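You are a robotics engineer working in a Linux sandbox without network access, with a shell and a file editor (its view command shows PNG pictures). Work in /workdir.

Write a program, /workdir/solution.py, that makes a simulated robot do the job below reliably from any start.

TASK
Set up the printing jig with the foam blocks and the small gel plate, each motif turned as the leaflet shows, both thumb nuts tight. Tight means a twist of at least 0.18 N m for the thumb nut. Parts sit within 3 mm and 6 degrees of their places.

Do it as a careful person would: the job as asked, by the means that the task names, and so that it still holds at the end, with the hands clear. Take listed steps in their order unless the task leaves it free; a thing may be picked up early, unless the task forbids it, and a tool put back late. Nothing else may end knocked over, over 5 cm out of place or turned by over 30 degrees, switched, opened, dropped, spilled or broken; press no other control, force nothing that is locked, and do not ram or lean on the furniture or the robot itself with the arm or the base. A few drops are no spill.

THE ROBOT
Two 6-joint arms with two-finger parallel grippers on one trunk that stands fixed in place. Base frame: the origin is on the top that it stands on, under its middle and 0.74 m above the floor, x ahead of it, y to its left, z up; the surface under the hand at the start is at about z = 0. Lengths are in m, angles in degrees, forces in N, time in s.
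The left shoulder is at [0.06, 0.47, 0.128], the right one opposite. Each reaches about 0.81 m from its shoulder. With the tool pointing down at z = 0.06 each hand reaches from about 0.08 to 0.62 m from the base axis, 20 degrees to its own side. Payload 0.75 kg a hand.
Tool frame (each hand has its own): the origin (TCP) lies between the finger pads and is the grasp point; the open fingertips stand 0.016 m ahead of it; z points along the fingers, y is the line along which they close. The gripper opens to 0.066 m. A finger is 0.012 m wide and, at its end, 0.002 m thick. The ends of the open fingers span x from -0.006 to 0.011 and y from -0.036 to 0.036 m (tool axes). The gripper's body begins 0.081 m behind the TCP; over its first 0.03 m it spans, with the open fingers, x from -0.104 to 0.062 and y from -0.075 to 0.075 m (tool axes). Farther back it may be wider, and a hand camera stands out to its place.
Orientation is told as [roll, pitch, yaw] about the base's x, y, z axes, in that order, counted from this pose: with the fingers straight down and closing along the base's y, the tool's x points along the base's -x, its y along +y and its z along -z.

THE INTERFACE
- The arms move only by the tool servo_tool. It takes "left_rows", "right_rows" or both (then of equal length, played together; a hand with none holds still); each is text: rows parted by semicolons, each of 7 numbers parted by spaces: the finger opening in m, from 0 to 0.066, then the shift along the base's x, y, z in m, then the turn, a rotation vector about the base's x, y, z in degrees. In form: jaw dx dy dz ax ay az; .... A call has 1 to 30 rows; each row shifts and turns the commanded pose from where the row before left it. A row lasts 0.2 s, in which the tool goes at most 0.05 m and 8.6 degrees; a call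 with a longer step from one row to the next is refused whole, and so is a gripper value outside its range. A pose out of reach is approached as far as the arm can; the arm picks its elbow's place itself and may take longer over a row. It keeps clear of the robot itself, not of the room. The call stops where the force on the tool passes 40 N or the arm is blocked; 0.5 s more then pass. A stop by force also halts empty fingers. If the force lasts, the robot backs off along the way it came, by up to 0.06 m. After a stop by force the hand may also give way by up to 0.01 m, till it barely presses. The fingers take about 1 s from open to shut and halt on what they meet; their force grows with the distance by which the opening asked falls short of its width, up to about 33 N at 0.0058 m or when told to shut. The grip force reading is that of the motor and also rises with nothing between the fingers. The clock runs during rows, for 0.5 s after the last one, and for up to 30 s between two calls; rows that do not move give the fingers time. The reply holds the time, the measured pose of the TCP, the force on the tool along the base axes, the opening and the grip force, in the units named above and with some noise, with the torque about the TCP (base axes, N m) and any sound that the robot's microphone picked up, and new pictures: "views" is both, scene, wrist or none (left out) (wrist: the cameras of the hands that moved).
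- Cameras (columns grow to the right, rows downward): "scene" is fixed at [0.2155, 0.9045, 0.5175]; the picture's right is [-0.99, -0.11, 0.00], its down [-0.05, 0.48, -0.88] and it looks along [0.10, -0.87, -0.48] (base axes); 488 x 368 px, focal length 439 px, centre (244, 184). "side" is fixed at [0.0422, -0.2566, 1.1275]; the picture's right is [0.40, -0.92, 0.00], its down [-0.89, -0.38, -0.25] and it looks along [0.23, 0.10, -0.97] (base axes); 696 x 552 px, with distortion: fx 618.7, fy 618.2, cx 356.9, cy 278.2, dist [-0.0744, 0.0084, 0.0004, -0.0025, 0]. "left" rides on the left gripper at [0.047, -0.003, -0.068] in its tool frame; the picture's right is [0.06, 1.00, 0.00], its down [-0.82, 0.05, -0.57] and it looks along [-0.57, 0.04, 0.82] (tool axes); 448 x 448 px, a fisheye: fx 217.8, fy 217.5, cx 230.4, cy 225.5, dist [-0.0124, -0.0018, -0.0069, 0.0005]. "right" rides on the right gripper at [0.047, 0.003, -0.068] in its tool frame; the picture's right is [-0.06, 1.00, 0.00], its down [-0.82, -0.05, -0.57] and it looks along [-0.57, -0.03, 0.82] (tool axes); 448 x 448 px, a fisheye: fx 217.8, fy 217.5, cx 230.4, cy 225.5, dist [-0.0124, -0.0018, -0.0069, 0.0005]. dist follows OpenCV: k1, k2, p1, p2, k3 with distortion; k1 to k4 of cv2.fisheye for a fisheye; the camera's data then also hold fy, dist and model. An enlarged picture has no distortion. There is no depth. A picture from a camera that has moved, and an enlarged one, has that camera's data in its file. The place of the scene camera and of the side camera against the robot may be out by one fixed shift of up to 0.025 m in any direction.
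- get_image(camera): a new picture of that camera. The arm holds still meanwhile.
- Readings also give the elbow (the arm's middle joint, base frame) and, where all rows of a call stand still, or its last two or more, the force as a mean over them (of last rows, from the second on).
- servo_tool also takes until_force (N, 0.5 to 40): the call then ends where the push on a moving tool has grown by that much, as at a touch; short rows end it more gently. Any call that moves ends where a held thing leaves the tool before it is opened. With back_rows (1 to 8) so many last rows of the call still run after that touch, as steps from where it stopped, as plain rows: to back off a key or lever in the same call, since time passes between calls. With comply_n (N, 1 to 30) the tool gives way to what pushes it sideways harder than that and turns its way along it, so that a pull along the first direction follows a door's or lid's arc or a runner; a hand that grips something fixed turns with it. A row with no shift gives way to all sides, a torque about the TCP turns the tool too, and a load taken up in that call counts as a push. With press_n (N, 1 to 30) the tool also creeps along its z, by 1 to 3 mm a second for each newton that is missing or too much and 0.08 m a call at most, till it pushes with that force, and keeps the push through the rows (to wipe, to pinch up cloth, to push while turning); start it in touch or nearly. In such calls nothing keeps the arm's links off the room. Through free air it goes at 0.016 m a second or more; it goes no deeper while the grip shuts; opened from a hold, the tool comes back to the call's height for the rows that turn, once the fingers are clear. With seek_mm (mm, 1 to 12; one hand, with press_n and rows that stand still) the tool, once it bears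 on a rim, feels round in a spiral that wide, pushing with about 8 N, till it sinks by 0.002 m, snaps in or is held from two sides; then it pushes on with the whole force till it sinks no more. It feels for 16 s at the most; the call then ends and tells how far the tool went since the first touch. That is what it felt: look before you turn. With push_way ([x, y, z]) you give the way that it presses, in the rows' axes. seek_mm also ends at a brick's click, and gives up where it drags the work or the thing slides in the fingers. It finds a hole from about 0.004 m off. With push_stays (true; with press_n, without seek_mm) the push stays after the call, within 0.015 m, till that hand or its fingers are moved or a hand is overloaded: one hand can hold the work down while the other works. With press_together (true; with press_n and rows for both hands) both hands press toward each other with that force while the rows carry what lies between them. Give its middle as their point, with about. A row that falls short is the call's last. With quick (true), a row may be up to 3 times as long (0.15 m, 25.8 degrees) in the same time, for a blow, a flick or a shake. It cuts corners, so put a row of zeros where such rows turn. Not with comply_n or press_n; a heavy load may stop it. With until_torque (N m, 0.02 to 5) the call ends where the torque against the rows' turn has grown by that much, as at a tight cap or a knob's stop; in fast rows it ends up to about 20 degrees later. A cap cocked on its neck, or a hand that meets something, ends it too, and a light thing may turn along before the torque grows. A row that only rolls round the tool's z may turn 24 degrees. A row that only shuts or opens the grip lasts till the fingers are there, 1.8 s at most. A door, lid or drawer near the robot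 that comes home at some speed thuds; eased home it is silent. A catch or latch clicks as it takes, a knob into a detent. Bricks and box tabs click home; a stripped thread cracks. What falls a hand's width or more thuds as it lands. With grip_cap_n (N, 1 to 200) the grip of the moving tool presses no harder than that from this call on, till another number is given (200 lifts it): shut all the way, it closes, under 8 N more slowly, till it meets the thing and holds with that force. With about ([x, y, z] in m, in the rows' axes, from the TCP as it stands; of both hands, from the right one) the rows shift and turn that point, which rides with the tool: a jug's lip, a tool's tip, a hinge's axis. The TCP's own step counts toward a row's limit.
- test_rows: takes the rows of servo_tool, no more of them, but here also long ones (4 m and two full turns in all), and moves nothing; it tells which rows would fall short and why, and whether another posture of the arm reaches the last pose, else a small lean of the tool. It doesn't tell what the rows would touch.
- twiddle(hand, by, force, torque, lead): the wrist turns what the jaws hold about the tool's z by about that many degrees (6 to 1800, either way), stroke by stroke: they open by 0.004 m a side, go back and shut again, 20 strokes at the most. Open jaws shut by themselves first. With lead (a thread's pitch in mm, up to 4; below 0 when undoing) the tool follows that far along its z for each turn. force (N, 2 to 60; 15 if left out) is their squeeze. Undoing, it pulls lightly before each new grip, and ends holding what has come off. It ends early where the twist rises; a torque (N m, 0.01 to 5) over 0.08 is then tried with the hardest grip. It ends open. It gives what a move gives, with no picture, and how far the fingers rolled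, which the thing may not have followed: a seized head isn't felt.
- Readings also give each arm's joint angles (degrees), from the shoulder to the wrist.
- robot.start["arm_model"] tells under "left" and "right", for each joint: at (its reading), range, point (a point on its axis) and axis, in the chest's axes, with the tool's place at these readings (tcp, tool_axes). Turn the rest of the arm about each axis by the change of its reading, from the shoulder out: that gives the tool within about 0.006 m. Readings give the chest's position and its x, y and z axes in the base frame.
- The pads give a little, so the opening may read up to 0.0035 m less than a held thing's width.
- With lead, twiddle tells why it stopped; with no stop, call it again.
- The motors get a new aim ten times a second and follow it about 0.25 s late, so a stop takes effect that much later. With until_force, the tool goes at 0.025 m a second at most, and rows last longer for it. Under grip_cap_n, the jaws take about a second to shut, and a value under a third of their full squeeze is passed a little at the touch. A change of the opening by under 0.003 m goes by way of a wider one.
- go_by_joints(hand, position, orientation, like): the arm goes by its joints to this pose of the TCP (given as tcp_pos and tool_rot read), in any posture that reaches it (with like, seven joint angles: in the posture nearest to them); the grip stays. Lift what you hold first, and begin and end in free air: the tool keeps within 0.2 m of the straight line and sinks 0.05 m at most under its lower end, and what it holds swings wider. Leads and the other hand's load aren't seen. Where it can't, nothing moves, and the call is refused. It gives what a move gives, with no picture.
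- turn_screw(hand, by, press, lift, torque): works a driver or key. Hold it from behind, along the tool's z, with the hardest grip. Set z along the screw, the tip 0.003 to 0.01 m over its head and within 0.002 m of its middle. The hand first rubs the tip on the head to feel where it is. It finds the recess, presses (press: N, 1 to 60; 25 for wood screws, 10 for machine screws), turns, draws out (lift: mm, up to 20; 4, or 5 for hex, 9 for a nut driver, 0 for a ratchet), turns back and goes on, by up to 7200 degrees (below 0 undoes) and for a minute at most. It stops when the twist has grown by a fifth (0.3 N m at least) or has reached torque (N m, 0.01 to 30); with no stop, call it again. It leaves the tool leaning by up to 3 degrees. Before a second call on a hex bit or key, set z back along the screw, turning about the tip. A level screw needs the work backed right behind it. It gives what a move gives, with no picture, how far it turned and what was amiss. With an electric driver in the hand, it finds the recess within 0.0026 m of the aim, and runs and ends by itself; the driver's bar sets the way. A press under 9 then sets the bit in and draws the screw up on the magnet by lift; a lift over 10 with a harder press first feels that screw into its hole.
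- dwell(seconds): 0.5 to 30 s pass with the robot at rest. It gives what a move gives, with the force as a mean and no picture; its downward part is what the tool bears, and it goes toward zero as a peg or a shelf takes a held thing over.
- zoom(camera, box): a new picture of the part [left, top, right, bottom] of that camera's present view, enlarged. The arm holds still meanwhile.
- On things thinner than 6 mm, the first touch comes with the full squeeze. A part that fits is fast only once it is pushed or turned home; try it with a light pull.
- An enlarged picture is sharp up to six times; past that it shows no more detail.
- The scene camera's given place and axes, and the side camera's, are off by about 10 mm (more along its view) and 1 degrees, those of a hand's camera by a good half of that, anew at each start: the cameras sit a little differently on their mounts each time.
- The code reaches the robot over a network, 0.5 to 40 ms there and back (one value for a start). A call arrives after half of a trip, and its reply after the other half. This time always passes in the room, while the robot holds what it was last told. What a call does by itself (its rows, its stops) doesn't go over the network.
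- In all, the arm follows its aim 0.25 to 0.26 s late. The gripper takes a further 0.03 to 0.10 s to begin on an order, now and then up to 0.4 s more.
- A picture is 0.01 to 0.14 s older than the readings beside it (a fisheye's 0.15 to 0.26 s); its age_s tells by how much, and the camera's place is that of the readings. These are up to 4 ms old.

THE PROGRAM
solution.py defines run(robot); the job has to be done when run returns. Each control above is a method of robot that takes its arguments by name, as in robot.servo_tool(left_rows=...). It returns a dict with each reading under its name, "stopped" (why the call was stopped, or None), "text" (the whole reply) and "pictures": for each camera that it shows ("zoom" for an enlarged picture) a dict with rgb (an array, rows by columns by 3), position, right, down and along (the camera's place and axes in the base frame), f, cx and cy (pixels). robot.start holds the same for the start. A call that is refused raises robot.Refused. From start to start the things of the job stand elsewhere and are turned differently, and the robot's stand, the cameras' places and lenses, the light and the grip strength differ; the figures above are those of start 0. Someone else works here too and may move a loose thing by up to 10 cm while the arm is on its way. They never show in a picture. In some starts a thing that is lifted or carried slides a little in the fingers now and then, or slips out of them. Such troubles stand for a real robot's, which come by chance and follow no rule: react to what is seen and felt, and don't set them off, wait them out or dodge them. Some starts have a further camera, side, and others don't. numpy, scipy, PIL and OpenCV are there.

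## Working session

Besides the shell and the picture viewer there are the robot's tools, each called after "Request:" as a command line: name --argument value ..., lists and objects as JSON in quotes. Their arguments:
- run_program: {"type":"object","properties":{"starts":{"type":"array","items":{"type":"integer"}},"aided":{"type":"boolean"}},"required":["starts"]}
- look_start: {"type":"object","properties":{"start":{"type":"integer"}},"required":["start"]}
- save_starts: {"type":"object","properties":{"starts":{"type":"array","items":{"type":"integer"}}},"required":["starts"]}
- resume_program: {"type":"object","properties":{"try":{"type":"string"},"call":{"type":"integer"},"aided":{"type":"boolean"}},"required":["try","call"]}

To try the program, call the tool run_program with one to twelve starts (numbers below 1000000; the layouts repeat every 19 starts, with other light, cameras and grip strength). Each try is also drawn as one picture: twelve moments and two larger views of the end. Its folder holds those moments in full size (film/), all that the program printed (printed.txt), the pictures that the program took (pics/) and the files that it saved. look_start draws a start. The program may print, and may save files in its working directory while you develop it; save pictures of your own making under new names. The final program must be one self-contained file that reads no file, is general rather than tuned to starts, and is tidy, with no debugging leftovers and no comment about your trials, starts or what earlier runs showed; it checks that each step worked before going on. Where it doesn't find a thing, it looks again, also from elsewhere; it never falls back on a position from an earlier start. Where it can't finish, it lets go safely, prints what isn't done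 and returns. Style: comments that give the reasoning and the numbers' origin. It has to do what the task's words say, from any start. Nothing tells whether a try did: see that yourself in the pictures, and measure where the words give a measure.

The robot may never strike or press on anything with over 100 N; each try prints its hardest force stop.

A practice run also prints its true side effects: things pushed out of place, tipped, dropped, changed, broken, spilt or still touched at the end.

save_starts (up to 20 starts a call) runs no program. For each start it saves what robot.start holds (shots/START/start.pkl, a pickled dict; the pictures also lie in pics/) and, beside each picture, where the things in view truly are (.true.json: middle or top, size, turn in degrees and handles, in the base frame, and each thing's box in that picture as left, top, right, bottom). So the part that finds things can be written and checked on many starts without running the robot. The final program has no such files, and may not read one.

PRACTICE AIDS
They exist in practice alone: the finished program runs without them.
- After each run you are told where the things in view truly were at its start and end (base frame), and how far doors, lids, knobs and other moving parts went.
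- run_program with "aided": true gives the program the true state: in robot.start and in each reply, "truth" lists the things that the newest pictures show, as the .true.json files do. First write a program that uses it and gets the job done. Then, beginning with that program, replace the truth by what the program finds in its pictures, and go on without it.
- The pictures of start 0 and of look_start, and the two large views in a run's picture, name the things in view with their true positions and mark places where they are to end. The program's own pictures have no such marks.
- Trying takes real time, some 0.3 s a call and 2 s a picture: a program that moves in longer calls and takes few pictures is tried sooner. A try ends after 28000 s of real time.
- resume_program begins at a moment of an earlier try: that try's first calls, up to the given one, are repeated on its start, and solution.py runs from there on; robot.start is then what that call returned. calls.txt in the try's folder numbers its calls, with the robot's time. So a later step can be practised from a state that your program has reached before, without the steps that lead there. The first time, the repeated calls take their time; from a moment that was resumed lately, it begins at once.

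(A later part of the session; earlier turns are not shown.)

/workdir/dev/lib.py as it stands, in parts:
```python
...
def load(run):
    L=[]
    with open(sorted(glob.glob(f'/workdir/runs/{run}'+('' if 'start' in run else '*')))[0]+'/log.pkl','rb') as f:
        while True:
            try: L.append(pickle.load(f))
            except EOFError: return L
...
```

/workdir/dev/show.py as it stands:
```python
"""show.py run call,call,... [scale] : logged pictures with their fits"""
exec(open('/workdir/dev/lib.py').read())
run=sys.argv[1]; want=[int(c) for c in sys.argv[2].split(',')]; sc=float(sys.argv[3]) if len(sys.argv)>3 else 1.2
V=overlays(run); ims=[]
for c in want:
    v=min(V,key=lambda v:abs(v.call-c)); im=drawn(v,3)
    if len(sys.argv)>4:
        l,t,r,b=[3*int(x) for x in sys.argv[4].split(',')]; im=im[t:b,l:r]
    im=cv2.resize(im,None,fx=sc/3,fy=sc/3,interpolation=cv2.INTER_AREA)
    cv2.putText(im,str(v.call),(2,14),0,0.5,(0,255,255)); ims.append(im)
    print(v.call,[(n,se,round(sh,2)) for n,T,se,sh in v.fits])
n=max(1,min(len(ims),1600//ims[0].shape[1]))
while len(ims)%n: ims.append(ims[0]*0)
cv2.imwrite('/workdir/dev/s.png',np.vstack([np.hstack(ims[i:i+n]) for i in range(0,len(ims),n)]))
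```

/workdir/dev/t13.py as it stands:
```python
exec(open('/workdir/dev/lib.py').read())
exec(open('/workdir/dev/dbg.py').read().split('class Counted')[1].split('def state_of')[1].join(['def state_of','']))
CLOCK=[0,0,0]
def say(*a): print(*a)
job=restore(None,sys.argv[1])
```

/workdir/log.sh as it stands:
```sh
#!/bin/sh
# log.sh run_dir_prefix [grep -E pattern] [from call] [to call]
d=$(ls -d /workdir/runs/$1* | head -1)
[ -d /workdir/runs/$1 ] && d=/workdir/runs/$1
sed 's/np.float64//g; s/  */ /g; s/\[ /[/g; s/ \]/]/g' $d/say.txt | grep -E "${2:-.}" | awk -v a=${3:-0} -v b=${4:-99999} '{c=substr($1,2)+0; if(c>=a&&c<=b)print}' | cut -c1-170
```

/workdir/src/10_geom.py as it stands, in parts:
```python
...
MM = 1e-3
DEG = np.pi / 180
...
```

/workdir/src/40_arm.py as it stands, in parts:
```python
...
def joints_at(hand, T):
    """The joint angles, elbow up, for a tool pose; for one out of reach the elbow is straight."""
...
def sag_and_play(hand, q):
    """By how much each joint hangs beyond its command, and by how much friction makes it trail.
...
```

Request:
run_program --starts '[38,41,42,43,47,48,50,51,52,54,55,56]'

```text
start 38: the program ran to its end; ended at 1288 s after 682 calls; force stops 0; side effects: none; picture: runs/031_start38/film.png
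truly, at the start (base frame, m): printing jig middle [0.3, -0.103, 0.025], turned -177.0 degrees; pink heart block middle [0.427, 0.321, 0.017], turned -86.0 degrees; green tree block middle [0.175, 0.126, 0.013], turned -61.0 degrees; yellow house block middle [0.466, 0.013, 0.017], turned -150.0 degrees; blue fish block middle [0.51, 0.285, 0.017], turned 111.0 degrees; purple moon block middle [0.24, 0.208, 0.017], turned -34.0 degrees; orange boat block middle [0.4, 0.162, 0.017], turned -149.0 degrees; black lock bar middle [0.279, 0.354, 0.016], turned 100.0 degrees; small gel plate middle [0.358, 0.436, 0.015], turned -78.0 degrees; red paper frame middle [0.28, -0.363, 0.025], turned -175.0 degrees; thumb nut middle [0.502, -0.53, 0.012], turned 6.0 degrees; thumb nut middle [0.505, -0.304, 0.014], turned 75.0 degrees; white work board middle [0.473, -0.048, 0.007], turned -90.0 degrees; leaflet middle [0.622, -0.048, 0.139], turned -90.0 degrees
truly, at the end (base frame, m): printing jig middle [0.298, -0.105, 0.025], turned -178.0 degrees; pink heart block middle [0.357, -0.133, 0.029], turned -178.0 degrees; green tree block middle [0.317, -0.134, 0.029], turned -178.0 degrees; yellow house block middle [0.356, -0.093, 0.029], turned -178.0 degrees; blue fish block middle [0.316, -0.094, 0.029], turned -178.0 degrees; purple moon block middle [0.354, -0.053, 0.029], turned -178.0 degrees; orange boat block middle [0.315, -0.055, 0.029], turned -178.0 degrees; black lock bar middle [0.385, -0.091, 0.028], turned -178.0 degrees; small gel plate middle [0.24, -0.096, 0.029], turned -178.0 degrees; red paper frame middle [0.299, -0.104, 0.041], turned -178.0 degrees; thumb nut middle [0.381, -0.174, 0.044], turned 148.0 degrees; thumb nut middle [0.221, -0.18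, 0.044], turned -155.0 degrees; folded teal t-shirt middle [0.292, 0.686, 0.03], turned -89.0 degrees; folded teal t-shirt middle [0.298, 0.692, 0.01], turned -91.0 degrees; pink t-shirt middle [0.509, 0.702, 0.033]

start 41: the program ran to its end; ended at 657 s after 272 calls; force stops 0; side effects: none; picture: runs/031_start41/film.png
truly, at the start (base frame, m): printing jig middle [0.379, -0.059, 0.025], turned -13.0 degrees; pink heart block middle [0.244, 0.132, 0.017], turned 87.0 degrees; green tree block middle [0.441, 0.14, 0.017], turned -76.0 degrees; yellow house block middle [0.504, 0.318, 0.017], turned -114.0 degrees; blue fish block middle [0.278, 0.303, 0.017], turned 138.0 degrees; purple moon block middle [0.316, 0.222, 0.017], turned 106.0 degrees; orange boat block middle [0.31, 0.146, 0.017], turned -158.0 degrees; black lock bar middle [0.377, 0.472, 0.01], turned 41.0 degrees; small gel plate middle [0.395, 0.343, 0.017], turned -113.0 degrees; red paper frame middle [0.384, -0.31, 0.027], turned -90.0 degrees; thumb nut middle [0.552, -0.289, 0.014], turned -5.0 degrees; thumb nut middle [0.308, -0.522, 0.008], turned 179.0 degrees; white work board middle [0.473, -0.048, 0.007], turned -90.0 degrees; leaflet middle [0.622, -0.048, 0.139], turned -90.0 degrees
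truly, at the end (base frame, m): printing jig middle [0.379, -0.059, 0.025], turned -13.0 degrees; pink heart block middle [0.329, -0.017, 0.029], turned -13.0 degrees; green tree block middle [0.368, -0.026, 0.029], turned -13.0 degrees; yellow house block middle [0.318, -0.055, 0.029], turned -13.0 degrees; blue fish block middle [0.358, -0.065, 0.029], turned -11.0 degrees; purple moon block middle [0.309, -0.096, 0.029], turned -13.0 degrees; orange boat block middle [0.348, -0.105, 0.029], turned -13.0 degrees; black lock bar middle [0.228, -0.039, 0.014], turned 179.0 degrees; small gel plate middle [0.395, 0.343, 0.017], turned -113.0 degrees; red paper frame middle [0.384, -0.31, 0.027], turned -90.0 degrees; thumb nut middle [0.552, -0.289, 0.014], turned -5.0 degrees; thumb nut middle [0.308, -0.522, 0.008], turned 179.0 degrees; folded teal t-shirt middle [0.292, 0.686, 0.03], turned -89.0 degrees; folded teal t-shirt middle [0.298, 0.691, 0.01], turned -91.0 degrees
Not done: bar, gel, frame, nut, other nut. Stopped at the bar: the fingers did not close on the bar.

start 42: the program ran to its end; ended at 1152 s after 622 calls; force stops 0; side effects: none; picture: runs/031_start42/film.png
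truly, at the start (base frame, m): printing jig middle [0.234, -0.045, 0.025], turned 80.0 degrees; pink heart block middle [0.077, 0.088, 0.011], turned -120.0 degrees; green tree block middle [0.291, 0.19, 0.017], turned 72.0 degrees; yellow house block middle [0.486, 0.285, 0.017], turned 136.0 degrees; blue fish block middle [0.387, -0.147, 0.017], turned -162.0 degrees; purple moon block middle [0.248, 0.256, 0.017], turned -83.0 degrees; orange boat block middle [0.478, 0.039, 0.017], turned 16.0 degrees; black lock bar middle [0.375, 0.381, 0.016], turned 58.0 degrees; small gel plate middle [0.383, 0.29, 0.017], turned -87.0 degrees; red paper frame middle [0.288, -0.319, 0.027], turned -87.0 degrees; thumb nut middle [0.448, -0.468, 0.014], turned -40.0 degrees; thumb nut middle [0.505, -0.43, 0.014], turned -14.0 degrees; white work board middle [0.473, -0.048, 0.007], turned -90.0 degrees; leaflet middle [0.622, -0.048, 0.139], turned -90.0 degrees
truly, at the end (base frame, m): printing jig middle [0.234, -0.043, 0.025], turned 80.0 degrees; pink heart block middle [0.195, -0.095, 0.029], turned 80.0 degrees; green tree block middle [0.201, -0.056, 0.029], turned 80.0 degrees; yellow house block middle [0.234, -0.102, 0.029], turned 80.0 degrees; blue fish block middle [0.241, -0.063, 0.029], turned 80.0 degrees; purple moon block middle [0.275, -0.109, 0.029], turned 80.0 degrees; orange boat block middle [0.281, -0.07, 0.029], turned 80.0 degrees; black lock bar middle [0.23, -0.13, 0.028], turned 81.0 degrees; small gel plate middle [0.254, 0.013, 0.029], turned -100.0 degrees; red paper frame middle [0.235, -0.042, 0.041], turned 80.0 degrees; thumb nut middle [0.176, 0.048, 0.044], turned 175.0 degrees; thumb nut middle [0.149, -0.11, 0.044], turned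 -158.0 degrees; folded teal t-shirt middle [0.292, 0.686, 0.03], turned -89.0 degrees; folded teal t-shirt middle [0.298, 0.691, 0.01], turned -91.0 degrees; pink t-shirt middle [0.509, 0.702, 0.033]

start 43: the program ran to its end; ended at 1205 s after 692 calls; force stops 0; side effects: none; picture: runs/031_start43/film.png
truly, at the start (base frame, m): printing jig middle [0.364, -0.048, 0.025], turned -90.0 degrees; pink heart block middle [0.355, 0.484, 0.011], turned 107.0 degrees; green tree block middle [0.222, 0.059, 0.017], turned -144.0 degrees; yellow house block middle [0.275, 0.244, 0.017], turned 175.0 degrees; blue fish block middle [0.496, 0.216, 0.017], turned 160.0 degrees; purple moon block middle [0.419, 0.174, 0.017], turned 143.0 degrees; orange boat block middle [0.51, 0.315, 0.017], turned -128.0 degrees; black lock bar middle [0.383, 0.367, 0.016], turned -93.0 degrees; small gel plate middle [0.383, 0.29, 0.017], turned -87.0 degrees; red paper frame middle [0.249, -0.306, 0.023], turned 109.0 degrees; thumb nut middle [0.492, -0.269, 0.014], turned -56.0 degrees; thumb nut middle [0.359, -0.501, 0.014], turned 160.0 degrees; white work board middle [0.473, -0.048, 0.007], turned -90.0 degrees; leaflet middle [0.622, -0.048, 0.139], turned -90.0 degrees
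truly, at the end (base frame, m): printing jig middle [0.365, -0.049, 0.025], turned -91.0 degrees; pink heart block middle [0.395, 0.008, 0.029], turned -91.0 degrees; green tree block middle [0.394, -0.032, 0.029], turned -91.0 degrees; yellow house block middle [0.355, 0.008, 0.029], turned -91.0 degrees; blue fish block middle [0.355, -0.031, 0.029], turned -90.0 degrees; purple moon block middle [0.315, 0.009, 0.029], turned -91.0 degrees; orange boat block middle [0.315, -0.031, 0.029], turned -91.0 degrees; black lock bar middle [0.356, 0.036, 0.028], turned 89.0 degrees; small gel plate middle [0.353, -0.108, 0.029], turned 90.0 degrees; red paper frame middle [0.365, -0.05, 0.041], turned -90.0 degrees; thumb nut middle [0.436, -0.13, 0.044], turned -163.0 degrees; thumb nut middle [0.437, 0.03, 0.044], turned 23.0 degrees; folded teal t-shirt middle [0.292, 0.686, 0.03], turned -89.0 degrees; folded teal t-shirt middle [0.298, 0.692, 0.01], turned -91.0 degrees; pink t-shirt middle [0.509, 0.702, 0.033]

start 47: the program ran to its end; ended at 1175 s after 635 calls; force stops 0; side effects: none; picture: runs/031_start47/film.png
truly, at the start (base frame, m): printing jig middle [0.211, -0.068, 0.025], turned -17.0 degrees; pink heart block middle [0.426, 0.073, 0.017], turned -166.0 degrees; green tree block middle [0.165, 0.123, 0.011], turned -83.0 degrees; yellow house block middle [0.308, 0.165, 0.017], turned 144.0 degrees; blue fish block middle [0.486, 0.358, 0.017], turned -14.0 degrees; purple moon block middle [0.279, 0.376, 0.017], turned 71.0 degrees; orange boat block middle [0.542, 0.208, 0.017], turned 31.0 degrees; black lock bar middle [0.478, 0.461, 0.01], turned 86.0 degrees; small gel plate middle [0.383, 0.332, 0.017],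 turned -71.0 degrees; red paper frame middle [0.384, -0.31, 0.027], turned -90.0 degrees; thumb nut middle [0.426, -0.161, 0.014], turned -150.0 degrees; thumb nut middle [0.305, -0.457, 0.014], turned 87.0 degrees; white work board middle [0.473, -0.048, 0.007], turned -90.0 degrees; leaflet middle [0.622, -0.048, 0.139], turned -90.0 degrees
truly, at the end (base frame, m): printing jig middle [0.209, -0.07, 0.025], turned -15.0 degrees; pink heart block middle [0.161, -0.027, 0.029], turned -15.0 degrees; green tree block middle [0.199, -0.038, 0.029], turned -15.0 degrees; yellow house block middle [0.15, -0.065, 0.029], turned -16.0 degrees; blue fish block middle [0.189, -0.076, 0.029], turned -16.0 degrees; purple moon block middle [0.14, -0.103, 0.029], turned -16.0 degrees; orange boat block middle [0.178, -0.114, 0.029], turned -16.0 degrees; black lock bar middle [0.123, -0.057, 0.028], turned -15.0 degrees; small gel plate middle [0.263, -0.096, 0.029], turned 165.0 degrees; red paper frame middle [0.208, -0.071, 0.041], turned -16.0 degrees; thumb nut middle [0.305, -0.022, 0.044], turned -21.0 degrees; thumb nut middle [0.151, 0.02, 0.044], turned 115.0 degrees; folded teal t-shirt middle [0.292, 0.686, 0.03], turned -89.0 degrees; folded teal t-shirt middle [0.298, 0.691, 0.01], turned -91.0 degrees; pink t-shirt middle [0.509, 0.702, 0.033]

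start 48: the program ran to its end; ended at 1147 s after 667 calls; force stops 0; side effects: none; picture: runs/031_start48/film.png
truly, at the start (base frame, m): printing jig middle [0.364, -0.048, 0.025], turned -90.0 degrees; pink heart block middle [0.381, 0.379, 0.017], turned 114.0 degrees; green tree block middle [0.31, 0.191, 0.017], turned -148.0 degrees; yellow house block middle [0.208, -0.007, 0.017], turned 146.0 degrees; blue fish block middle [0.484, 0.325, 0.017], turned 27.0 degrees; purple moon block middle [0.294, 0.392, 0.017], turned 15.0 degrees; orange boat block middle [0.512, 0.202, 0.017], turned 163.0 degrees; black lock bar middle [0.236, 0.27, 0.016], turned -153.0 degrees; small gel plate middle [0.383, 0.29, 0.017], turned -87.0 degrees; red paper frame middle [0.34, -0.527, 0.018], turned -18.0 degrees; thumb nut middle [0.222, -0.366, 0.014], turned 89.0 degrees; thumb nut middle [0.235, -0.295, 0.014], turned 40.0 degrees; white work board middle [0.473, -0.048, 0.007], turned -90.0 degrees; leaflet middle [0.622, -0.048, 0.139], turned -90.0 degrees
truly, at the end (base frame, m): printing jig middle [0.365, -0.05, 0.025], turned -91.0 degrees; pink heart block middle [0.395, 0.007, 0.029], turned -91.0 degrees; green tree block middle [0.394, -0.033, 0.029], turned -91.0 degrees; yellow house block middle [0.356, 0.008, 0.029], turned -91.0 degrees; blue fish block middle [0.355, -0.032, 0.029], turned -91.0 degrees; purple moon block middle [0.316, 0.009, 0.029], turned -91.0 degrees; orange boat block middle [0.315, -0.031, 0.029], turned -91.0 degrees; black lock bar middle [0.356, 0.036, 0.028], turned 89.0 degrees; small gel plate middle [0.353, -0.108, 0.029], turned 89.0 degrees; red paper frame middle [0.365,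 -0.05, 0.041], turned -91.0 degrees; thumb nut middle [0.435, -0.132, 0.044], turned 13.0 degrees; thumb nut middle [0.438, 0.028, 0.044], turned 47.0 degrees; folded teal t-shirt middle [0.292, 0.686, 0.03], turned -89.0 degrees; pink t-shirt middle [0.509, 0.702, 0.033]

start 50: the program ran to its end; ended at 841 s after 438 calls; force stops 0; side effects: none; picture: runs/031_start50/film.png
truly, at the start (base frame, m): printing jig middle [0.249, 0.011, 0.025], turned 7.0 degrees; pink heart block middle [0.341, 0.226, 0.017], turned 85.0 degrees; green tree block middle [0.225, 0.37, 0.017], turned 75.0 degrees; yellow house block middle [0.192, 0.287, 0.017], turned -166.0 degrees; blue fish block middle [0.159, 0.222, 0.017], turned 127.0 degrees; purple moon block middle [0.389, 0.482, 0.014], turned 6.0 degrees; orange boat block middle [0.295, 0.478, 0.015], turned 57.0 degrees; black lock bar middle [0.357, 0.15, 0.016], turned -88.0 degrees; small gel plate middle [0.38, 0.335, 0.017], turned -78.0 degrees; red paper frame middle [0.179, -0.253, 0.019], turned -141.0 degrees; thumb nut middle [0.474, -0.412, 0.014], turned -39.0 degrees; thumb nut middle [0.454, -0.273, 0.014], turned 109.0 degrees; white work board middle [0.423, 0.002, 0.007], turned -90.0 degrees; leaflet middle [0.572, 0.002, 0.139], turned -90.0 degrees
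truly, at the end (base frame, m): printing jig middle [0.248, 0.009, 0.025], turned 8.0 degrees; pink heart block middle [0.186, 0.03, 0.029], turned 8.0 degrees; green tree block middle [0.225, 0.036, 0.029], turned 8.0 degrees; yellow house block middle [0.192, -0.01, 0.029], turned 8.0 degrees; blue fish block middle [0.231, -0.003, 0.029], turned 8.0 degrees; purple moon block middle [0.198, -0.05, 0.029], turned 8.0 degrees; orange boat block middle [0.237, -0.044, 0.029], turned 8.0 degrees; black lock bar middle [0.163, -0.015, 0.028], turned 8.0 degrees; small gel plate middle [0.307, 0.007, 0.029], turned 9.0 degrees; red paper frame middle [0.248, 0.01, 0.041], turned 8.0 degrees; thumb nut middle [0.158, 0.069, 0.048], turned -80.0 degrees; thumb nut middle [0.316, 0.092, 0.044], turned -13.0 degrees; folded teal t-shirt middle [0.242, 0.736, 0.03], turned -89.0 degrees; folded teal t-shirt middle [0.248, 0.741, 0.01], turned -91.0 degrees; pink t-shirt middle [0.459, 0.752, 0.033]
Not done: other nut. Stopped at the other nut: the right arm has no clear way to [0.152 0.067 0.096].

start 51: the program ran to its end; ended at 489 s after 219 calls; force stops 0; side effects: none; picture: runs/031_start51/film.png
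truly, at the start (base frame, m): printing jig middle [0.314, 0.002, 0.025], turned -90.0 degrees; pink heart block middle [0.31, 0.34, 0.017], turned 97.0 degrees; green tree block middle [0.228, 0.259, 0.017], turned 53.0 degrees; yellow house block middle [0.338, 0.262, 0.017], turned -175.0 degrees; blue fish block middle [0.172, 0.141, 0.017], turned 90.0 degrees; purple moon block middle [0.164, 0.06, 0.017], turned -68.0 degrees; orange boat block middle [0.195, 0.367, 0.017], turned -176.0 degrees; black lock bar middle [0.457, 0.463, 0.016], turned -168.0 degrees; small gel plate middle [0.304, 0.496, 0.015], turned -22.0 degrees; red paper frame middle [0.201, -0.273, 0.023], turned -145.0 degrees; thumb nut middle [0.43, -0.434, 0.014], turned -152.0 degrees; thumb nut middle [0.466, -0.341, 0.014], turned -90.0 degrees; white work board middle [0.423, 0.002, 0.007], turned -90.0 degrees; leaflet middle [0.572, 0.002, 0.139], turned -90.0 degrees; pink t-shirt middle [0.459, 0.752, 0.033]
truly, at the end (base frame, m): printing jig middle [0.314, 0.002, 0.025], turned -90.0 degrees; pink heart block middle [0.344, 0.059, 0.029], turned -90.0 degrees; green tree block middle [0.344, 0.02, 0.029], turned -90.0 degrees; yellow house block middle [0.304, 0.059, 0.029], turned -90.0 degrees; blue fish block middle [0.304, 0.02, 0.029], turned -90.0 degrees; purple moon block middle [0.264, 0.059, 0.029], turned -90.0 degrees; orange boat block middle [0.265, 0.02, 0.029], turned -90.0 degrees; black lock bar middle [0.304, 0.087, 0.028], turned 90.0 degrees; small gel plate middle [0.303, -0.057, 0.029], turned -90.0 degrees; red paper frame middle [0.201, -0.273, 0.023], turned -145.0 degrees; thumb nut middle [0.43, -0.434, 0.014], turned -152.0 degrees; thumb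 nut middle [0.466, -0.341, 0.014], turned -90.0 degrees; folded teal t-shirt middle [0.242, 0.736, 0.03], turned -89.0 degrees; folded teal t-shirt middle [0.248, 0.742, 0.01], turned -91.0 degrees; pink t-shirt middle [0.459, 0.752, 0.033]
Not done: frame, nut, other nut. Stopped at the frame: no grasp brings the frame to its place.

start 52: the program ran to its end; ended at 1169 s after 678 calls; force stops 0; side effects: none; picture: runs/031_start52/film.png
truly, at the start (base frame, m): printing jig middle [0.388, -0.001, 0.025], turned -71.0 degrees; pink heart block middle [0.42, 0.404, 0.017], turned 125.0 degrees; green tree block middle [0.219, 0.095, 0.017], turned 56.0 degrees; yellow house block middle [0.226, -0.023, 0.017], turned 85.0 degrees; blue fish block middle [0.362, 0.314, 0.017], turned -24.0 degrees; purple moon block middle [0.235, 0.308, 0.017], turned -103.0 degrees; orange boat block middle [0.225, 0.23, 0.017], turned 119.0 degrees; black lock bar middle [0.298, 0.349, 0.016], turned 177.0 degrees; small gel plate middle [0.385, 0.508, 0.014], turned 41.0 degrees; red paper frame middle [0.384, -0.26, 0.027], turned -90.0 degrees; thumb nut middle [0.557, -0.244, 0.014], turned 60.0 degrees; thumb nut middle [0.255, -0.41, 0.014], turned 11.0 degrees; white work board middle [0.473, 0.002, 0.007], turned -90.0 degrees; leaflet middle [0.622, 0.002, 0.139], turned -90.0 degrees
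truly, at the end (base frame, m): printing jig middle [0.387, -0.002, 0.025], turned -71.0 degrees; pink heart block middle [0.396, 0.062, 0.029], turned -71.0 degrees; green tree block middle [0.409, 0.025, 0.029], turned -71.0 degrees; yellow house block middle [0.358, 0.049, 0.029], turned -71.0 degrees; blue fish block middle [0.371, 0.012, 0.029], turned -71.0 degrees; purple moon block middle [0.319, 0.036, 0.029], turned -71.0 degrees; orange boat block middle [0.334, -0.001, 0.029], turned -71.0 degrees; black lock bar middle [0.348, 0.076, 0.028], turned 109.0 degrees; small gel plate middle [0.395, -0.061, 0.029], turned -71.0 degrees; red paper frame middle [0.388, -0.002, 0.041], turned -71.0 degrees; thumb nut middle [0.429, 0.097, 0.044], turned 28.0 degrees; thumb nut middle [0.481, -0.054, 0.044], turned 20.0 degrees; folded teal t-shirt middle [0.292, 0.736, 0.03], turned -89.0 degrees; folded teal t-shirt middle [0.298, 0.741, 0.01], turned -91.0 degrees; pink t-shirt middle [0.509, 0.752, 0.033]

start 54: the program ran to its end; ended at 1262 s after 737 calls; force stops 0; side effects: none; picture: runs/031_start54/film.png
truly, at the start (base frame, m): printing jig middle [0.364, -0.048, 0.025], turned -90.0 degrees; pink heart block middle [0.484, 0.355, 0.017], turned 122.0 degrees; green tree block middle [0.211, 0.092, 0.017], turned 156.0 degrees; yellow house block middle [0.377, 0.153, 0.017], turned -178.0 degrees; blue fish block middle [0.228, 0.026, 0.017], turned 132.0 degrees; purple moon block middle [0.396, 0.325, 0.017], turned -34.0 degrees; orange boat block middle [0.521, 0.286, 0.017], turned 31.0 degrees; black lock bar middle [0.379, 0.39, 0.016], turned 81.0 degrees; small gel plate middle [0.264, 0.314, 0.017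], turned 93.0 degrees; red paper frame middle [0.384, -0.31, 0.027], turned -90.0 degrees; thumb nut middle [0.479, -0.528, 0.012], turned 1.0 degrees; thumb nut middle [0.405, -0.556, 0.008], turned -99.0 degrees; white work board middle [0.473, -0.048, 0.007], turned -90.0 degrees; leaflet middle [0.622, -0.048, 0.139], turned -90.0 degrees
truly, at the end (base frame, m): printing jig middle [0.364, -0.05, 0.025], turned -91.0 degrees; pink heart block middle [0.395, 0.008, 0.029], turned -91.0 degrees; green tree block middle [0.394, -0.032, 0.029], turned -91.0 degrees; yellow house block middle [0.355, 0.008, 0.029], turned -91.0 degrees; blue fish block middle [0.354, -0.032, 0.029], turned -91.0 degrees; purple moon block middle [0.315, 0.009, 0.029], turned -91.0 degrees; orange boat block middle [0.315, -0.031, 0.029], turned -91.0 degrees; black lock bar middle [0.354, 0.036, 0.028], turned -91.0 degrees; small gel plate middle [0.353, -0.108, 0.029], turned -91.0 degrees; red paper frame middle [0.365, -0.051, 0.041], turned -91.0 degrees; thumb nut middle [0.437, 0.029, 0.044], turned -72.0 degrees; thumb nut middle [0.435, -0.131, 0.044], turned 169.0 degrees; folded teal t-shirt middle [0.292, 0.686, 0.03], turned -89.0 degrees

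start 55: the program ran to its end; ended at 1499 s after 793 calls; force stops 0; side effects: none; picture: runs/031_start55/film.png
truly, at the start (base frame, m): printing jig middle [0.224, 0.011, 0.025], turned -109.0 degrees; pink heart block middle [0.228, 0.238, 0.017], turned 172.0 degrees; green tree block middle [0.395, -0.05, 0.017], turned -153.0 degrees; yellow house block middle [0.448, 0.406, 0.017], turned -93.0 degrees; blue fish block middle [0.295, 0.337, 0.017], turned -27.0 degrees; purple moon block middle [0.231, 0.412, 0.017], turned 14.0 degrees; orange boat block middle [0.435, 0.319, 0.017], turned -18.0 degrees; black lock bar middle [0.367, 0.391, 0.016], turned 13.0 degrees; small gel plate middle [0.107, 0.301, 0.015], turned -58.0 degrees; red paper frame middle [0.173, -0.265, 0.021], turned -166.0 degrees; thumb nut middle [0.431, -0.229, 0.014], turned 89.0 degrees; thumb nut middle [0.436, -0.515, 0.008], turned 66.0 degrees; white work board middle [0.423, 0.002, 0.007], turned -90.0 degrees; leaflet middle [0.572, 0.002, 0.139], turned -90.0 degrees
truly, at the end (base frame, m): printing jig middle [0.219, 0.017, 0.025], turned -115.0 degrees; pink heart block middle [0.271, 0.057, 0.029], turned -115.0 degrees; green tree block middle [0.254, 0.021, 0.029], turned -115.0 degrees; yellow house block middle [0.235, 0.074, 0.029], turned -115.0 degrees; blue fish block middle [0.218, 0.039, 0.029], turned -116.0 degrees; purple moon block middle [0.199, 0.092, 0.029], turned -116.0 degrees; orange boat block middle [0.182, 0.056, 0.029], turned -116.0 degrees; black lock bar middle [0.247, 0.099, 0.028], turned -116.0 degrees; small gel plate middle [0.184, -0.031, 0.029], turned 65.0 degrees; red paper frame middle [0.22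, 0.017, 0.041], turned -115.0 degrees; thumb nut middle [0.251, -0.086, 0.044], turned 43.0 degrees; thumb nut middle [0.318, 0.059, 0.044], turned -42.0 degrees; folded teal t-shirt middle [0.242, 0.736, 0.03], turned -89.0 degrees; folded teal t-shirt middle [0.248, 0.742, 0.01], turned -91.0 degrees; pink t-shirt middle [0.459, 0.752, 0.033]

start 56: the program ran to its end; ended at 1904 s after 1093 calls; force stops 1, the hardest at 40 N; side effects: none; picture: runs/031_start56/film.png
truly, at the start (base frame, m): printing jig middle [0.364, -0.048, 0.025], turned -90.0 degrees; pink heart block middle [0.343, 0.385, 0.017], turned -86.0 degrees; green tree block middle [0.36, 0.229, 0.017], turned 119.0 degrees; yellow house block middle [0.451, 0.466, 0.011], turned 52.0 degrees; blue fish block middle [0.439, 0.116, 0.017], turned -80.0 degrees; purple moon block middle [0.538, 0.232, 0.017], turned 151.0 degrees; orange boat block middle [0.119, 0.038, 0.011], turned -112.0 degrees; black lock bar middle [0.511, 0.322, 0.016], turned 59.0 degrees; small gel plate middle [0.332, 0.299, 0.017], turned 93.0 degrees; red paper frame middle [0.514, -0.446, 0.024], turned 44.0 degrees; thumb nut middle [0.253, -0.412, 0.014], turned 168.0 degrees; thumb nut middle [0.253, -0.324, 0.014], turned 169.0 degrees; white work board middle [0.473, -0.048, 0.007], turned -90.0 degrees; leaflet middle [0.622, -0.048, 0.139], turned -90.0 degrees
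truly, at the end (base frame, m): printing jig middle [0.237, -0.092, 0.037], turned -65.0 degrees; pink heart block middle [0.178, -0.009, 0.011], turned -16.0 degrees; yellow house block middle [0.26, -0.018, 0.017], turned -29.0 degrees; blue fish block middle [0.339, -0.023, 0.017], turned -81.0 degrees; purple moon block middle [0.34, 0.176, 0.017], turned 52.0 degrees; orange boat block middle [0.463, -0.062, 0.017], turned 83.0 degrees; black lock bar middle [0.275, 0.084, 0.014], turned 6.0 degrees; small gel plate middle [0.328, -0.097, 0.017], turned -103.0 degrees; red paper frame middle [0.237, -0.09, 0.021], turned -64.0 degrees; thumb nut middle [0.207, -0.194, 0.014], turned 161.0 degrees; thumb nut middle [0.483, 0.086, 0.014], turned -179.0 degrees; folded teal t-shirt middle [0.292, 0.686, 0.03], turned -89.0 degrees; folded teal t-shirt middle [0.298, 0.691, 0.01], turned -91.0 degrees; pink t-shirt middle [0.509, 0.702, 0.033]
Not done: other nut. Stopped at the other nut: the jig is not to be found.
```

```bash
cd /workdir; cat /tmp/ksim1.txt | cut -c1-330 | tail -30; ./log.sh 031_start56 'plan|SETBACK|STOPPED|stud|STUD|NUT|screw|spot|HEARD|pull|END' 400 | cut -c1-135 | head -60
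```

```text
96 FAIL frame: no grasp brings the frame to its place at [ 0.26 -0.27  0.02] jig [0.32 0.02] -13 board [0.42 0.  ] [] room 13 elbow 31 relays 0 38s 10 ['no grasp brings the frame to its place', 'no grasp brings the frame to its place']
97 ok ['r0:332', 'r0:332'] room 0 elbow 42 relays 1 23s 1 ['calibration views 5']
98 ok ['r-10:164', 'l0:332'] room 2 elbow 30 relays 1 28s 2 ['the left arm has no clear way to [ 0.33 -0.03  0.07]', 'the left arm has no clear way to [ 0.33 -0.03  0.07]']
99 FAIL nut: no grasp stands the nut up at [ 0.31 -0.58  0.01] jig [ 0.29 -0.04] -163 board [ 0.47 -0.05] [] room 16 elbow 37 relays 0 17s 10 ['no grasp stands the nut up', 'no grasp stands the nut up']
102 FAIL other nut: the right arm has no clear way to [0.15 0.01 0.1 ] at [0.15 0.01 0.06] jig [ 0.23 -0.07] -3 board [ 0.42 -0.05] ['r0:332', 'r-10:332', 'r-10:332', 'r-10:332', 'r-10:332', 'r-10:332', 'r-10:332', 'r-10:332', 'r-10:332', 'r-10:332', 'r-10:332'] room 5 elbow 41 relays 0 33s 10 ['the right arm has no clear way to
106 FAIL frame: no grasp brings the frame to its place at [ 0.33 -0.25  0.02] jig [0.31 0.02] -29 board [0.42 0.  ] [] room 9 elbow 33 relays 0 36s 10 ['no grasp brings the frame to its place', 'no grasp brings the frame to its place']
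109 ok ['r0:332', 'l0:332'] room 6 elbow 41 relays 3 36s 2 ['the left arm has no clear way to [ 0.28 -0.1   0.07]', 'the left arm has no clear way to [ 0.28 -0.1   0.07]']
111 FAIL other nut: no grasp brings the other nut to its place at [ 0.29 -0.55  0.02] jig [ 0.3  -0.01] -90 board [0.42 0.  ] ['r0:332'] room 14 elbow 28 relays 0 32s 10 ['no grasp brings the other nut to its place', 'no grasp brings the other nut to its place']
112 FAIL gel: the left arm has no clear way to [ 0.31 -0.08  0.07] at [0.32 0.14 0.02] jig [ 0.33 -0.03] -90 board [ 0.42 -0.05] [] room 19 elbow 16 relays 0 25s 10 ['[ 56.5   47.55  16.08   0.03 117.23  56.01]', 'the left arm has no clear way to [ 0.31 -0.08  0.07]']
115 ok ['l0:332', 'r0:332'] room 5 elbow 30 relays 1 29s 4 ['the right arm has no clear way to [ 0.18 -0.28  0.06]', 'the right arm has no clear way to [ 0.18 -0.28  0.06]']
120 FAIL nut: no grasp stands the nut up at [ 0.32 -0.52  0.01] jig [ 0.33 -0.02] -90 board [0.47 0.  ] [] room 17 elbow 29 relays 0 14s 10 ['no grasp stands the nut up', 'no grasp stands the nut up']
121 FAIL other nut: no grasp brings the other nut to its place at [ 0.52 -0.28  0.02] jig [ 0.24 -0.08] 19 board [ 0.42 -0.05] ['r0:332'] room 9 elbow 31 relays 0 50s 10 ['no grasp brings the other nut to its place', 'no grasp brings the other nut to its place']
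126 FAIL nut: no grasp brings the nut to its place at [ 0.44 -0.6   0.02] jig [ 0.31 -0.05] -77 board [ 0.42 -0.05] [] room 9 elbow 30 relays 0 31s 10 ['no grasp brings the nut to its place', 'no grasp brings the nut to its place']
131 ok ['r0:332', 'r-5:176'] room 20 elbow 16 relays 0 16s 1 ['[ 56.5   47.55  16.08   0.03 117.23  56.01]']
135 ok ['r0:332', 'r0:332'] room 7 elbow 40 relays 1 19s 1 ['the right arm has no clear way to [ 0.19 -0.09  0.08]']
143 FAIL other nut: the right arm has no clear way to [0.16 0.04 0.1 ] at [0.16 0.04 0.06] jig [ 0.21 -0.06] -16 board [ 0.42 -0.05] ['r0:332', 'r-10:332', 'r-10:332', 'r-10:332', 'r-10:332', 'r-10:332', 'r-10:332', 'r-10:332', 'r-10:332', 'r-10:332', 'r-10:332'] room 2 elbow 30 relays 0 36s 11 ['survey the left arm has no way t
144 FAIL other nut: no grasp brings the other nut to its place at [ 0.48 -0.56  0.02] jig [0.35 0.01] 23 board [0.47 0.  ] ['l0:340'] room 16 elbow 31 relays 1 48s 10 ['no grasp brings the other nut to its place', 'no grasp brings the other nut to its place']
147 ok ['r0:332', 'r0:332'] room 3 elbow 35 relays 0 29s 1 ['the right arm has no clear way to [0.23 0.05 0.08]']
150 ok ['r0:332', 'r0:332'] room 9 elbow 16 relays 0 28s 1 ['[ 56.5   47.55  16.08   0.03 117.23  56.01]']
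154 ok ['r0:332', 'r0:332'] room 2 elbow 30 relays 1 24s 1 ['calibration views 5']
155 FAIL gel: the left arm has no clear way to [ 0.29 -0.09  0.07] at [0.34 0.28 0.02] jig [ 0.31 -0.03] -90 board [ 0.42 -0.05] [] room 12 elbow 32 relays 0 23s 10 ['the left arm has no clear way to [ 0.29 -0.09  0.06]', 'the left arm has no clear way to [ 0.29 -0.09  0.07]']
158 FAIL frame: no grasp brings the frame to its place at [ 0.25 -0.23  0.02] jig [0.41 0.03] -90 board [0.47 0.  ] [] room 19 elbow 28 relays 0 31s 10 ['no grasp brings the frame to its place', 'no grasp brings the frame to its place']
161 ok ['r0:332', 'r0:332'] room 6 elbow 47 relays 1 32s 7 ['survey the left arm has no way to [0.41 0.08 0.23]', 'the left arm has no clear way to [ 0.16 -0.1   0.07]']
162 FAIL frame: no grasp brings the frame to its place at [ 0.31 -0.39  0.02] jig [ 0.33 -0.04] -29 board [ 0.47 -0.05] [] room 15 elbow 28 relays 1 33s 10 ['no grasp brings the frame to its place', 'no grasp brings the frame to its place']
163 FAIL frame: no grasp brings the frame to its place at [ 0.22 -0.25  0.02] jig [0.35 0.02] -59 board [0.47 0.  ] [] room 17 elbow 30 relays 1 37s 10 ['no grasp brings the frame to its place', 'no grasp brings the frame to its place']
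166 FAIL other nut: no grasp brings the other nut to its place at [ 0.57 -0.27  0.02] jig [ 0.37 -0.03] 73 board [ 0.47 -0.05] ['l0:332'] room 11 elbow 31 relays 4 44s 10 ['no grasp brings the other nut to its place', 'no grasp brings the other nut to its place']
168 FAIL nut: no grasp brings the nut to its place at [ 0.56 -0.28  0.02] jig [ 0.35 -0.06] -90 board [ 0.47 -0.05] [] room 5 elbow 31 relays 0 29s 10 ['no grasp brings the nut to its place', 'no grasp brings the nut to its place']
169 FAIL other nut: the left arm has no clear way to [0.28 0.47 0.2 ] at [ 0.56 -0.3   0.02] jig [ 0.23 -0.04] 157 board [ 0.47 -0.05] ['l5:248'] room 6 elbow 16 relays 0 38s 11 ['[ 56.5   47.55  16.08   0.03 117.23  56.01]', 'the left arm has no clear way to [0.28 0.47 0.2 ]']
175 ok ['r0:332', 'r0:332'] room -1 elbow 33 relays 1 22s 2 ['the right arm has no clear way to [ 0.47 -0.41  0.06]', 'the right arm has no clear way to [ 0.29 -0.26  0.05]']
176 ok ['r0:332', 'r0:332'] room 11 elbow 29 relays 1 25s 5 ['the left arm has no clear way to [ 0.18 -0.11  0.07]', 'the left arm has no clear way to [ 0.18 -0.11  0.07]']
[409 776s p64] plan other nut ('left', 0, -5, 8) 44.50 True
[418 796s p66] stud 2 0.46 [0.15 0. -0.]
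[420 798s p67] stud 2 0.44 [0.12 0.03 -0.]
[422 800s p68] stud 12 0.66 [-0.07 -0.52 -0.]
[429 808s p68] HEARD heard: thud, thud, thud, thud
[429 808s p68] STOPPED stopped in row 3 (left hand): the force on the tool passed its limit at 40 N (the readings are from after the st
[429 808s p68] SETBACK stopped in row 3 (left hand): the force on the tool passed its limit at 40 N (the readings are from after the st
[435 817s p69] plan other nut ('left', 270, -5, 8) 54.36 True
[454 850s p75] spot jig 0 []
[456 854s p76] spot jig 0 []
[459 863s p77] spot jig 0 []
[461 867s p78] spot jig 0 []
[463 869s p79] spot jig 0 []
[465 872s p80] spot jig 0 []
[467 874s p81] spot jig 0 []
[469 877s p82] spot jig 0 []
[471 879s p83] spot jig 0 []
[473 882s p84] spot jig 0 []
[476 887s p85] spot jig 0 []
[478 890s p86] spot jig 0 []
[480 892s p87] spot jig 0 []
[482 896s p88] spot jig 0 []
[484 898s p89] spot jig 0 []
[486 901s p90] spot jig 0 []
[490 909s p91] spot jig 0 []
[492 912s p92] spot jig 0 []
[494 914s p93] spot jig 0 []
[496 917s p94] spot jig 0 []
[498 919s p95] spot jig 0 []
[500 922s p96] spot jig 0 []
[502 924s p97] spot jig 0 []
[505 933s p98] spot jig 0 []
[507 936s p99] spot jig 0 []
[509 938s p100] spot jig 0 []
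[511 941s p101] spot jig 0 []
[513 943s p102] spot jig 0 []
[515 946s p103] spot jig 0 []
[515 946s p103] SETBACK the jig is not to be found
[515 946s p103] plan other nut ('left', 240, -5, 8) 59.94 True
[538 989s p109] spot jig 0 []
[540 993s p110] spot jig 0 []
[543 1002s p111] spot jig 0 []
[545 1006s p112] spot jig 0 []
[547 1008s p113] spot jig 0 []
[549 1011s p114] spot jig 0 []
[551 1013s p115] spot jig 0 []
[553 1016s p116] spot jig 0 []
[555 1018s p117] spot jig 0 []
[557 1021s p118] spot jig 0 []
[560 1027s p119] spot jig 0 []
[562 1030s p120] spot jig 0 []
[564 1032s p121] spot jig 0 []
[566 1035s p122] spot jig 0 []
[568 1037s p123] spot jig 0 []
[570 1040s p124] spot jig 0 []
[574 1049s p125] spot jig 0 []
[576 1051s p126] spot jig 0 []
[578 1054s p127] spot jig 0 []
[580 1056s p128] spot jig 0 []
[582 1058s p129] spot jig 0 []
```

```bash
cd /workdir; ./log.sh 031_start56 '.' 400 440 | cut -c1-150; cat > dev/t16.py <<'E'
import sys
exec(open('/workdir/dev/t13.py').read())
L=load(sys.argv[2]);a,b=int(sys.argv[3]),int(sys.argv[4])
for e in L:
    if e[0]=='rows' and a<=e[2]<=b:
        cmd,tool=e[5],e[6];arm=job.arms[e[3]=='right']
        q=joints_at(e[3],tool)-arm.offsets; c=joints_at(e[3],cmd); sag,play=sag_and_play(e[3],q)
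        print(e[2],e[3][0],e[4],'q',(q/DEG).round(0),'xyz',(tool[:3,3]/MM).round(0),'c-t',((cmd-tool)[:3,3]/MM).round(0),'w',round(e[7]/MM,1))
E
python3 dev/t16.py runs/031_start56/state_10_*.pkl 031_start56 409 432; python3 dev/show.py 031_start56 418,422,432 1.15
```

```text
[401 761s p63] doubt other nut 44 0.84
[401 761s p63] seen other nut [-0.27 -0.36 -0.] [1.16 0.79 0.62] tilt 0.00 z 21.14 0.04
[404 766s p63] grip [1.37 -1.03 -1.16] width 24.30
[406 771s p64] hold other nut 31 0.67 [-0.1 0.15 0.] [0.56 -1.22 -0.23] tip in part [-1.97 1.23 -6.6] w 24.30
[409 776s p64] plan other nut ('left', 0, -5, 8) 44.50 True
[412 785s p65] doubt other nut 44 0.82
[412 785s p65] seen other nut [0. 0. -0.03] [1.13 -1.03 -0.3] tilt 0.00 z 21.70 0.04
[414 790s p65] settle [0.09 -0.42 1.68]
[416 793s p65] grip [-0.25 0.36 -0.05] width 24.20
[418 796s p66] hold other nut 31 0.74 [-0. 1.48 0.] [-0.14 -0.61 0.04] tip in part [1.36 0.61 -7.91] w 24.20
[418 796s p66] stud 2 0.46 [0.15 0. -0.]
[420 798s p67] hold other nut 31 0.76 [-0.09 0.9 0.01] [0.31 -0.13 -0.23] tip in part [1.18 0.75 -7.67] w 24.20
[420 798s p67] stud 2 0.44 [0.12 0.03 -0.]
[422 800s p68] hold other nut 33 0.73 [-0.02 0.74 0.] [-0.33 0.06 0.42] tip in part [1.61 0.7 -8.06] w 24.20
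[422 800s p68] doubt jig 483 0.70
[422 800s p68] stud 12 0.66 [-0.07 -0.52 -0.]
[423 802s p68] settle [0.32 -0.27 2.75]
[424 802s p68] settle [-0.45 0.97 -1.29]
[425 803s p68] settle [0.43 -0.13 -1.17]
[429 808s p68] HEARD heard: thud, thud, thud, thud
[429 808s p68] STOPPED stopped in row 3 (left hand): the force on the tool passed its limit at 40 N (the readings are from after the stop); the comman
[429 808s p68] SETBACK stopped in row 3 (left hand): the force on the tool passed its limit at 40 N (the readings are from after the stop); the comman
[432 812s p69] hold other nut 30 0.45 [0. 0.4 0.] [2.05 -0.45 0.67] tip in part [-0.38 1.15 -8.73] w 23.50
[435 817s p69] plan other nut ('left', 270, -5, 8) 54.36 True
[437 822s p70] doubt other nut 44 0.15
[437 822s p70] seen other nut [0. 0. 0.] [-11.68 -1.5 -1.07] tilt 0.00 z 20.93 0.04
[440 829s p70] grip [-0.98 -0.8 0.52] width 24.20
409 r 5 q [71. 38. 65. -2. 74. 69.] xyz [241.  19.  63.] c-t [-1. 20. 21.] w 37.2
410 r 19 q [  1. -26. 121.  -1.  82.  -1.] xyz [ 279. -471.  198.] c-t [16.  0.  7.] w 65.9
411 l 18 q [-70.  29.  80.   7.  70. -72.] xyz [243.  20.  62.] c-t [ 6. -1.  8.] w 65.6
413 l 4 q [-70.  31.  81.   7.  68. -72.] xyz [244.  18.  46.] c-t [8. 4. 6.] w 41.1
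414 l 5 q [-70.  32.  82.   7.  65. -72.] xyz [244.  19.  32.] c-t [9. 4. 2.] w 39.4
415 l 2 q [-70.  32.  82.   7.  65. -72.] xyz [244.  19.  31.] c-t [9. 3. 3.] w 39.4
416 l 3 q [-70.  32.  82.   7.  65. -72.] xyz [244.  19.  30.] c-t [ 8. -0. 12.] w 24.2
417 l 13 q [-51.  53.  33.   7.  93. -68.] xyz [437.  28.  80.] c-t [ 8.  5. 10.] w 24.2
419 l 4 q [-52.  53.  33.   7.  92. -68.] xyz [436.  24.  80.] c-t [5. 4. 9.] w 24.2
421 l 4 q [-52.  53.  34.   9.  92. -69.] xyz [436.  24.  83.] c-t [ 4.  4. 22.] w 24.2
423 l 5 q [-52.  52.  36.   9.  90. -69.] xyz [437.  25.  75.] c-t [ 5.  4. 21.] w 24.2
424 l 2 q [-52.  52.  37.   9.  90. -69.] xyz [436.  26.  71.] c-t [ 5.  3. 14.] w 24.2
425 l 2 q [-52.  52.  37.   9.  89. -69.] xyz [437.  25.  71.] c-t [ 5.  3. 20.] w 24.2
426 l 2 q [-52.  52.  37.   9.  90. -69.] xyz [436.  26.  71.] c-t [ 6.  1. 26.] w 24.2
427 l 4 q [-52.  52.  38.   9.  88. -69.] xyz [437.  25.  68.] c-t [ 5.  3. 19.] w 24.2
428 l 3 q [-52.  49.  44.   7.  82. -45.] xyz [436.  23.  68.] c-t [10.  8. 19.] w 24.2
429 l 3 q [-50.  46.  48.   4.  78. -20.] xyz [439.  23.  79.] c-t [7. 6. 8.] w 23.5
430 l 3 q [-50.  46.  48.   4.  78. -20.] xyz [439.  23.  79.] c-t [ 7.  5. 15.] w 23.5
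431 l 10 q [-44.  46.  51.   8.  77. -46.] xyz [486.  81.  54.] c-t [5. 9. 0.] w 23.5
418 [('other nut', 31, np.float64(0.74)), ('jig', 482, np.float64(0.72)), ('stud', 2, np.float64(0.46))]
422 [('other nut', 33, np.float64(0.73)), ('jig', 483, np.float64(0.7)), ('stud', 12, np.float64(0.66))]
432 [('other nut', 30, np.float64(0.45))]
```

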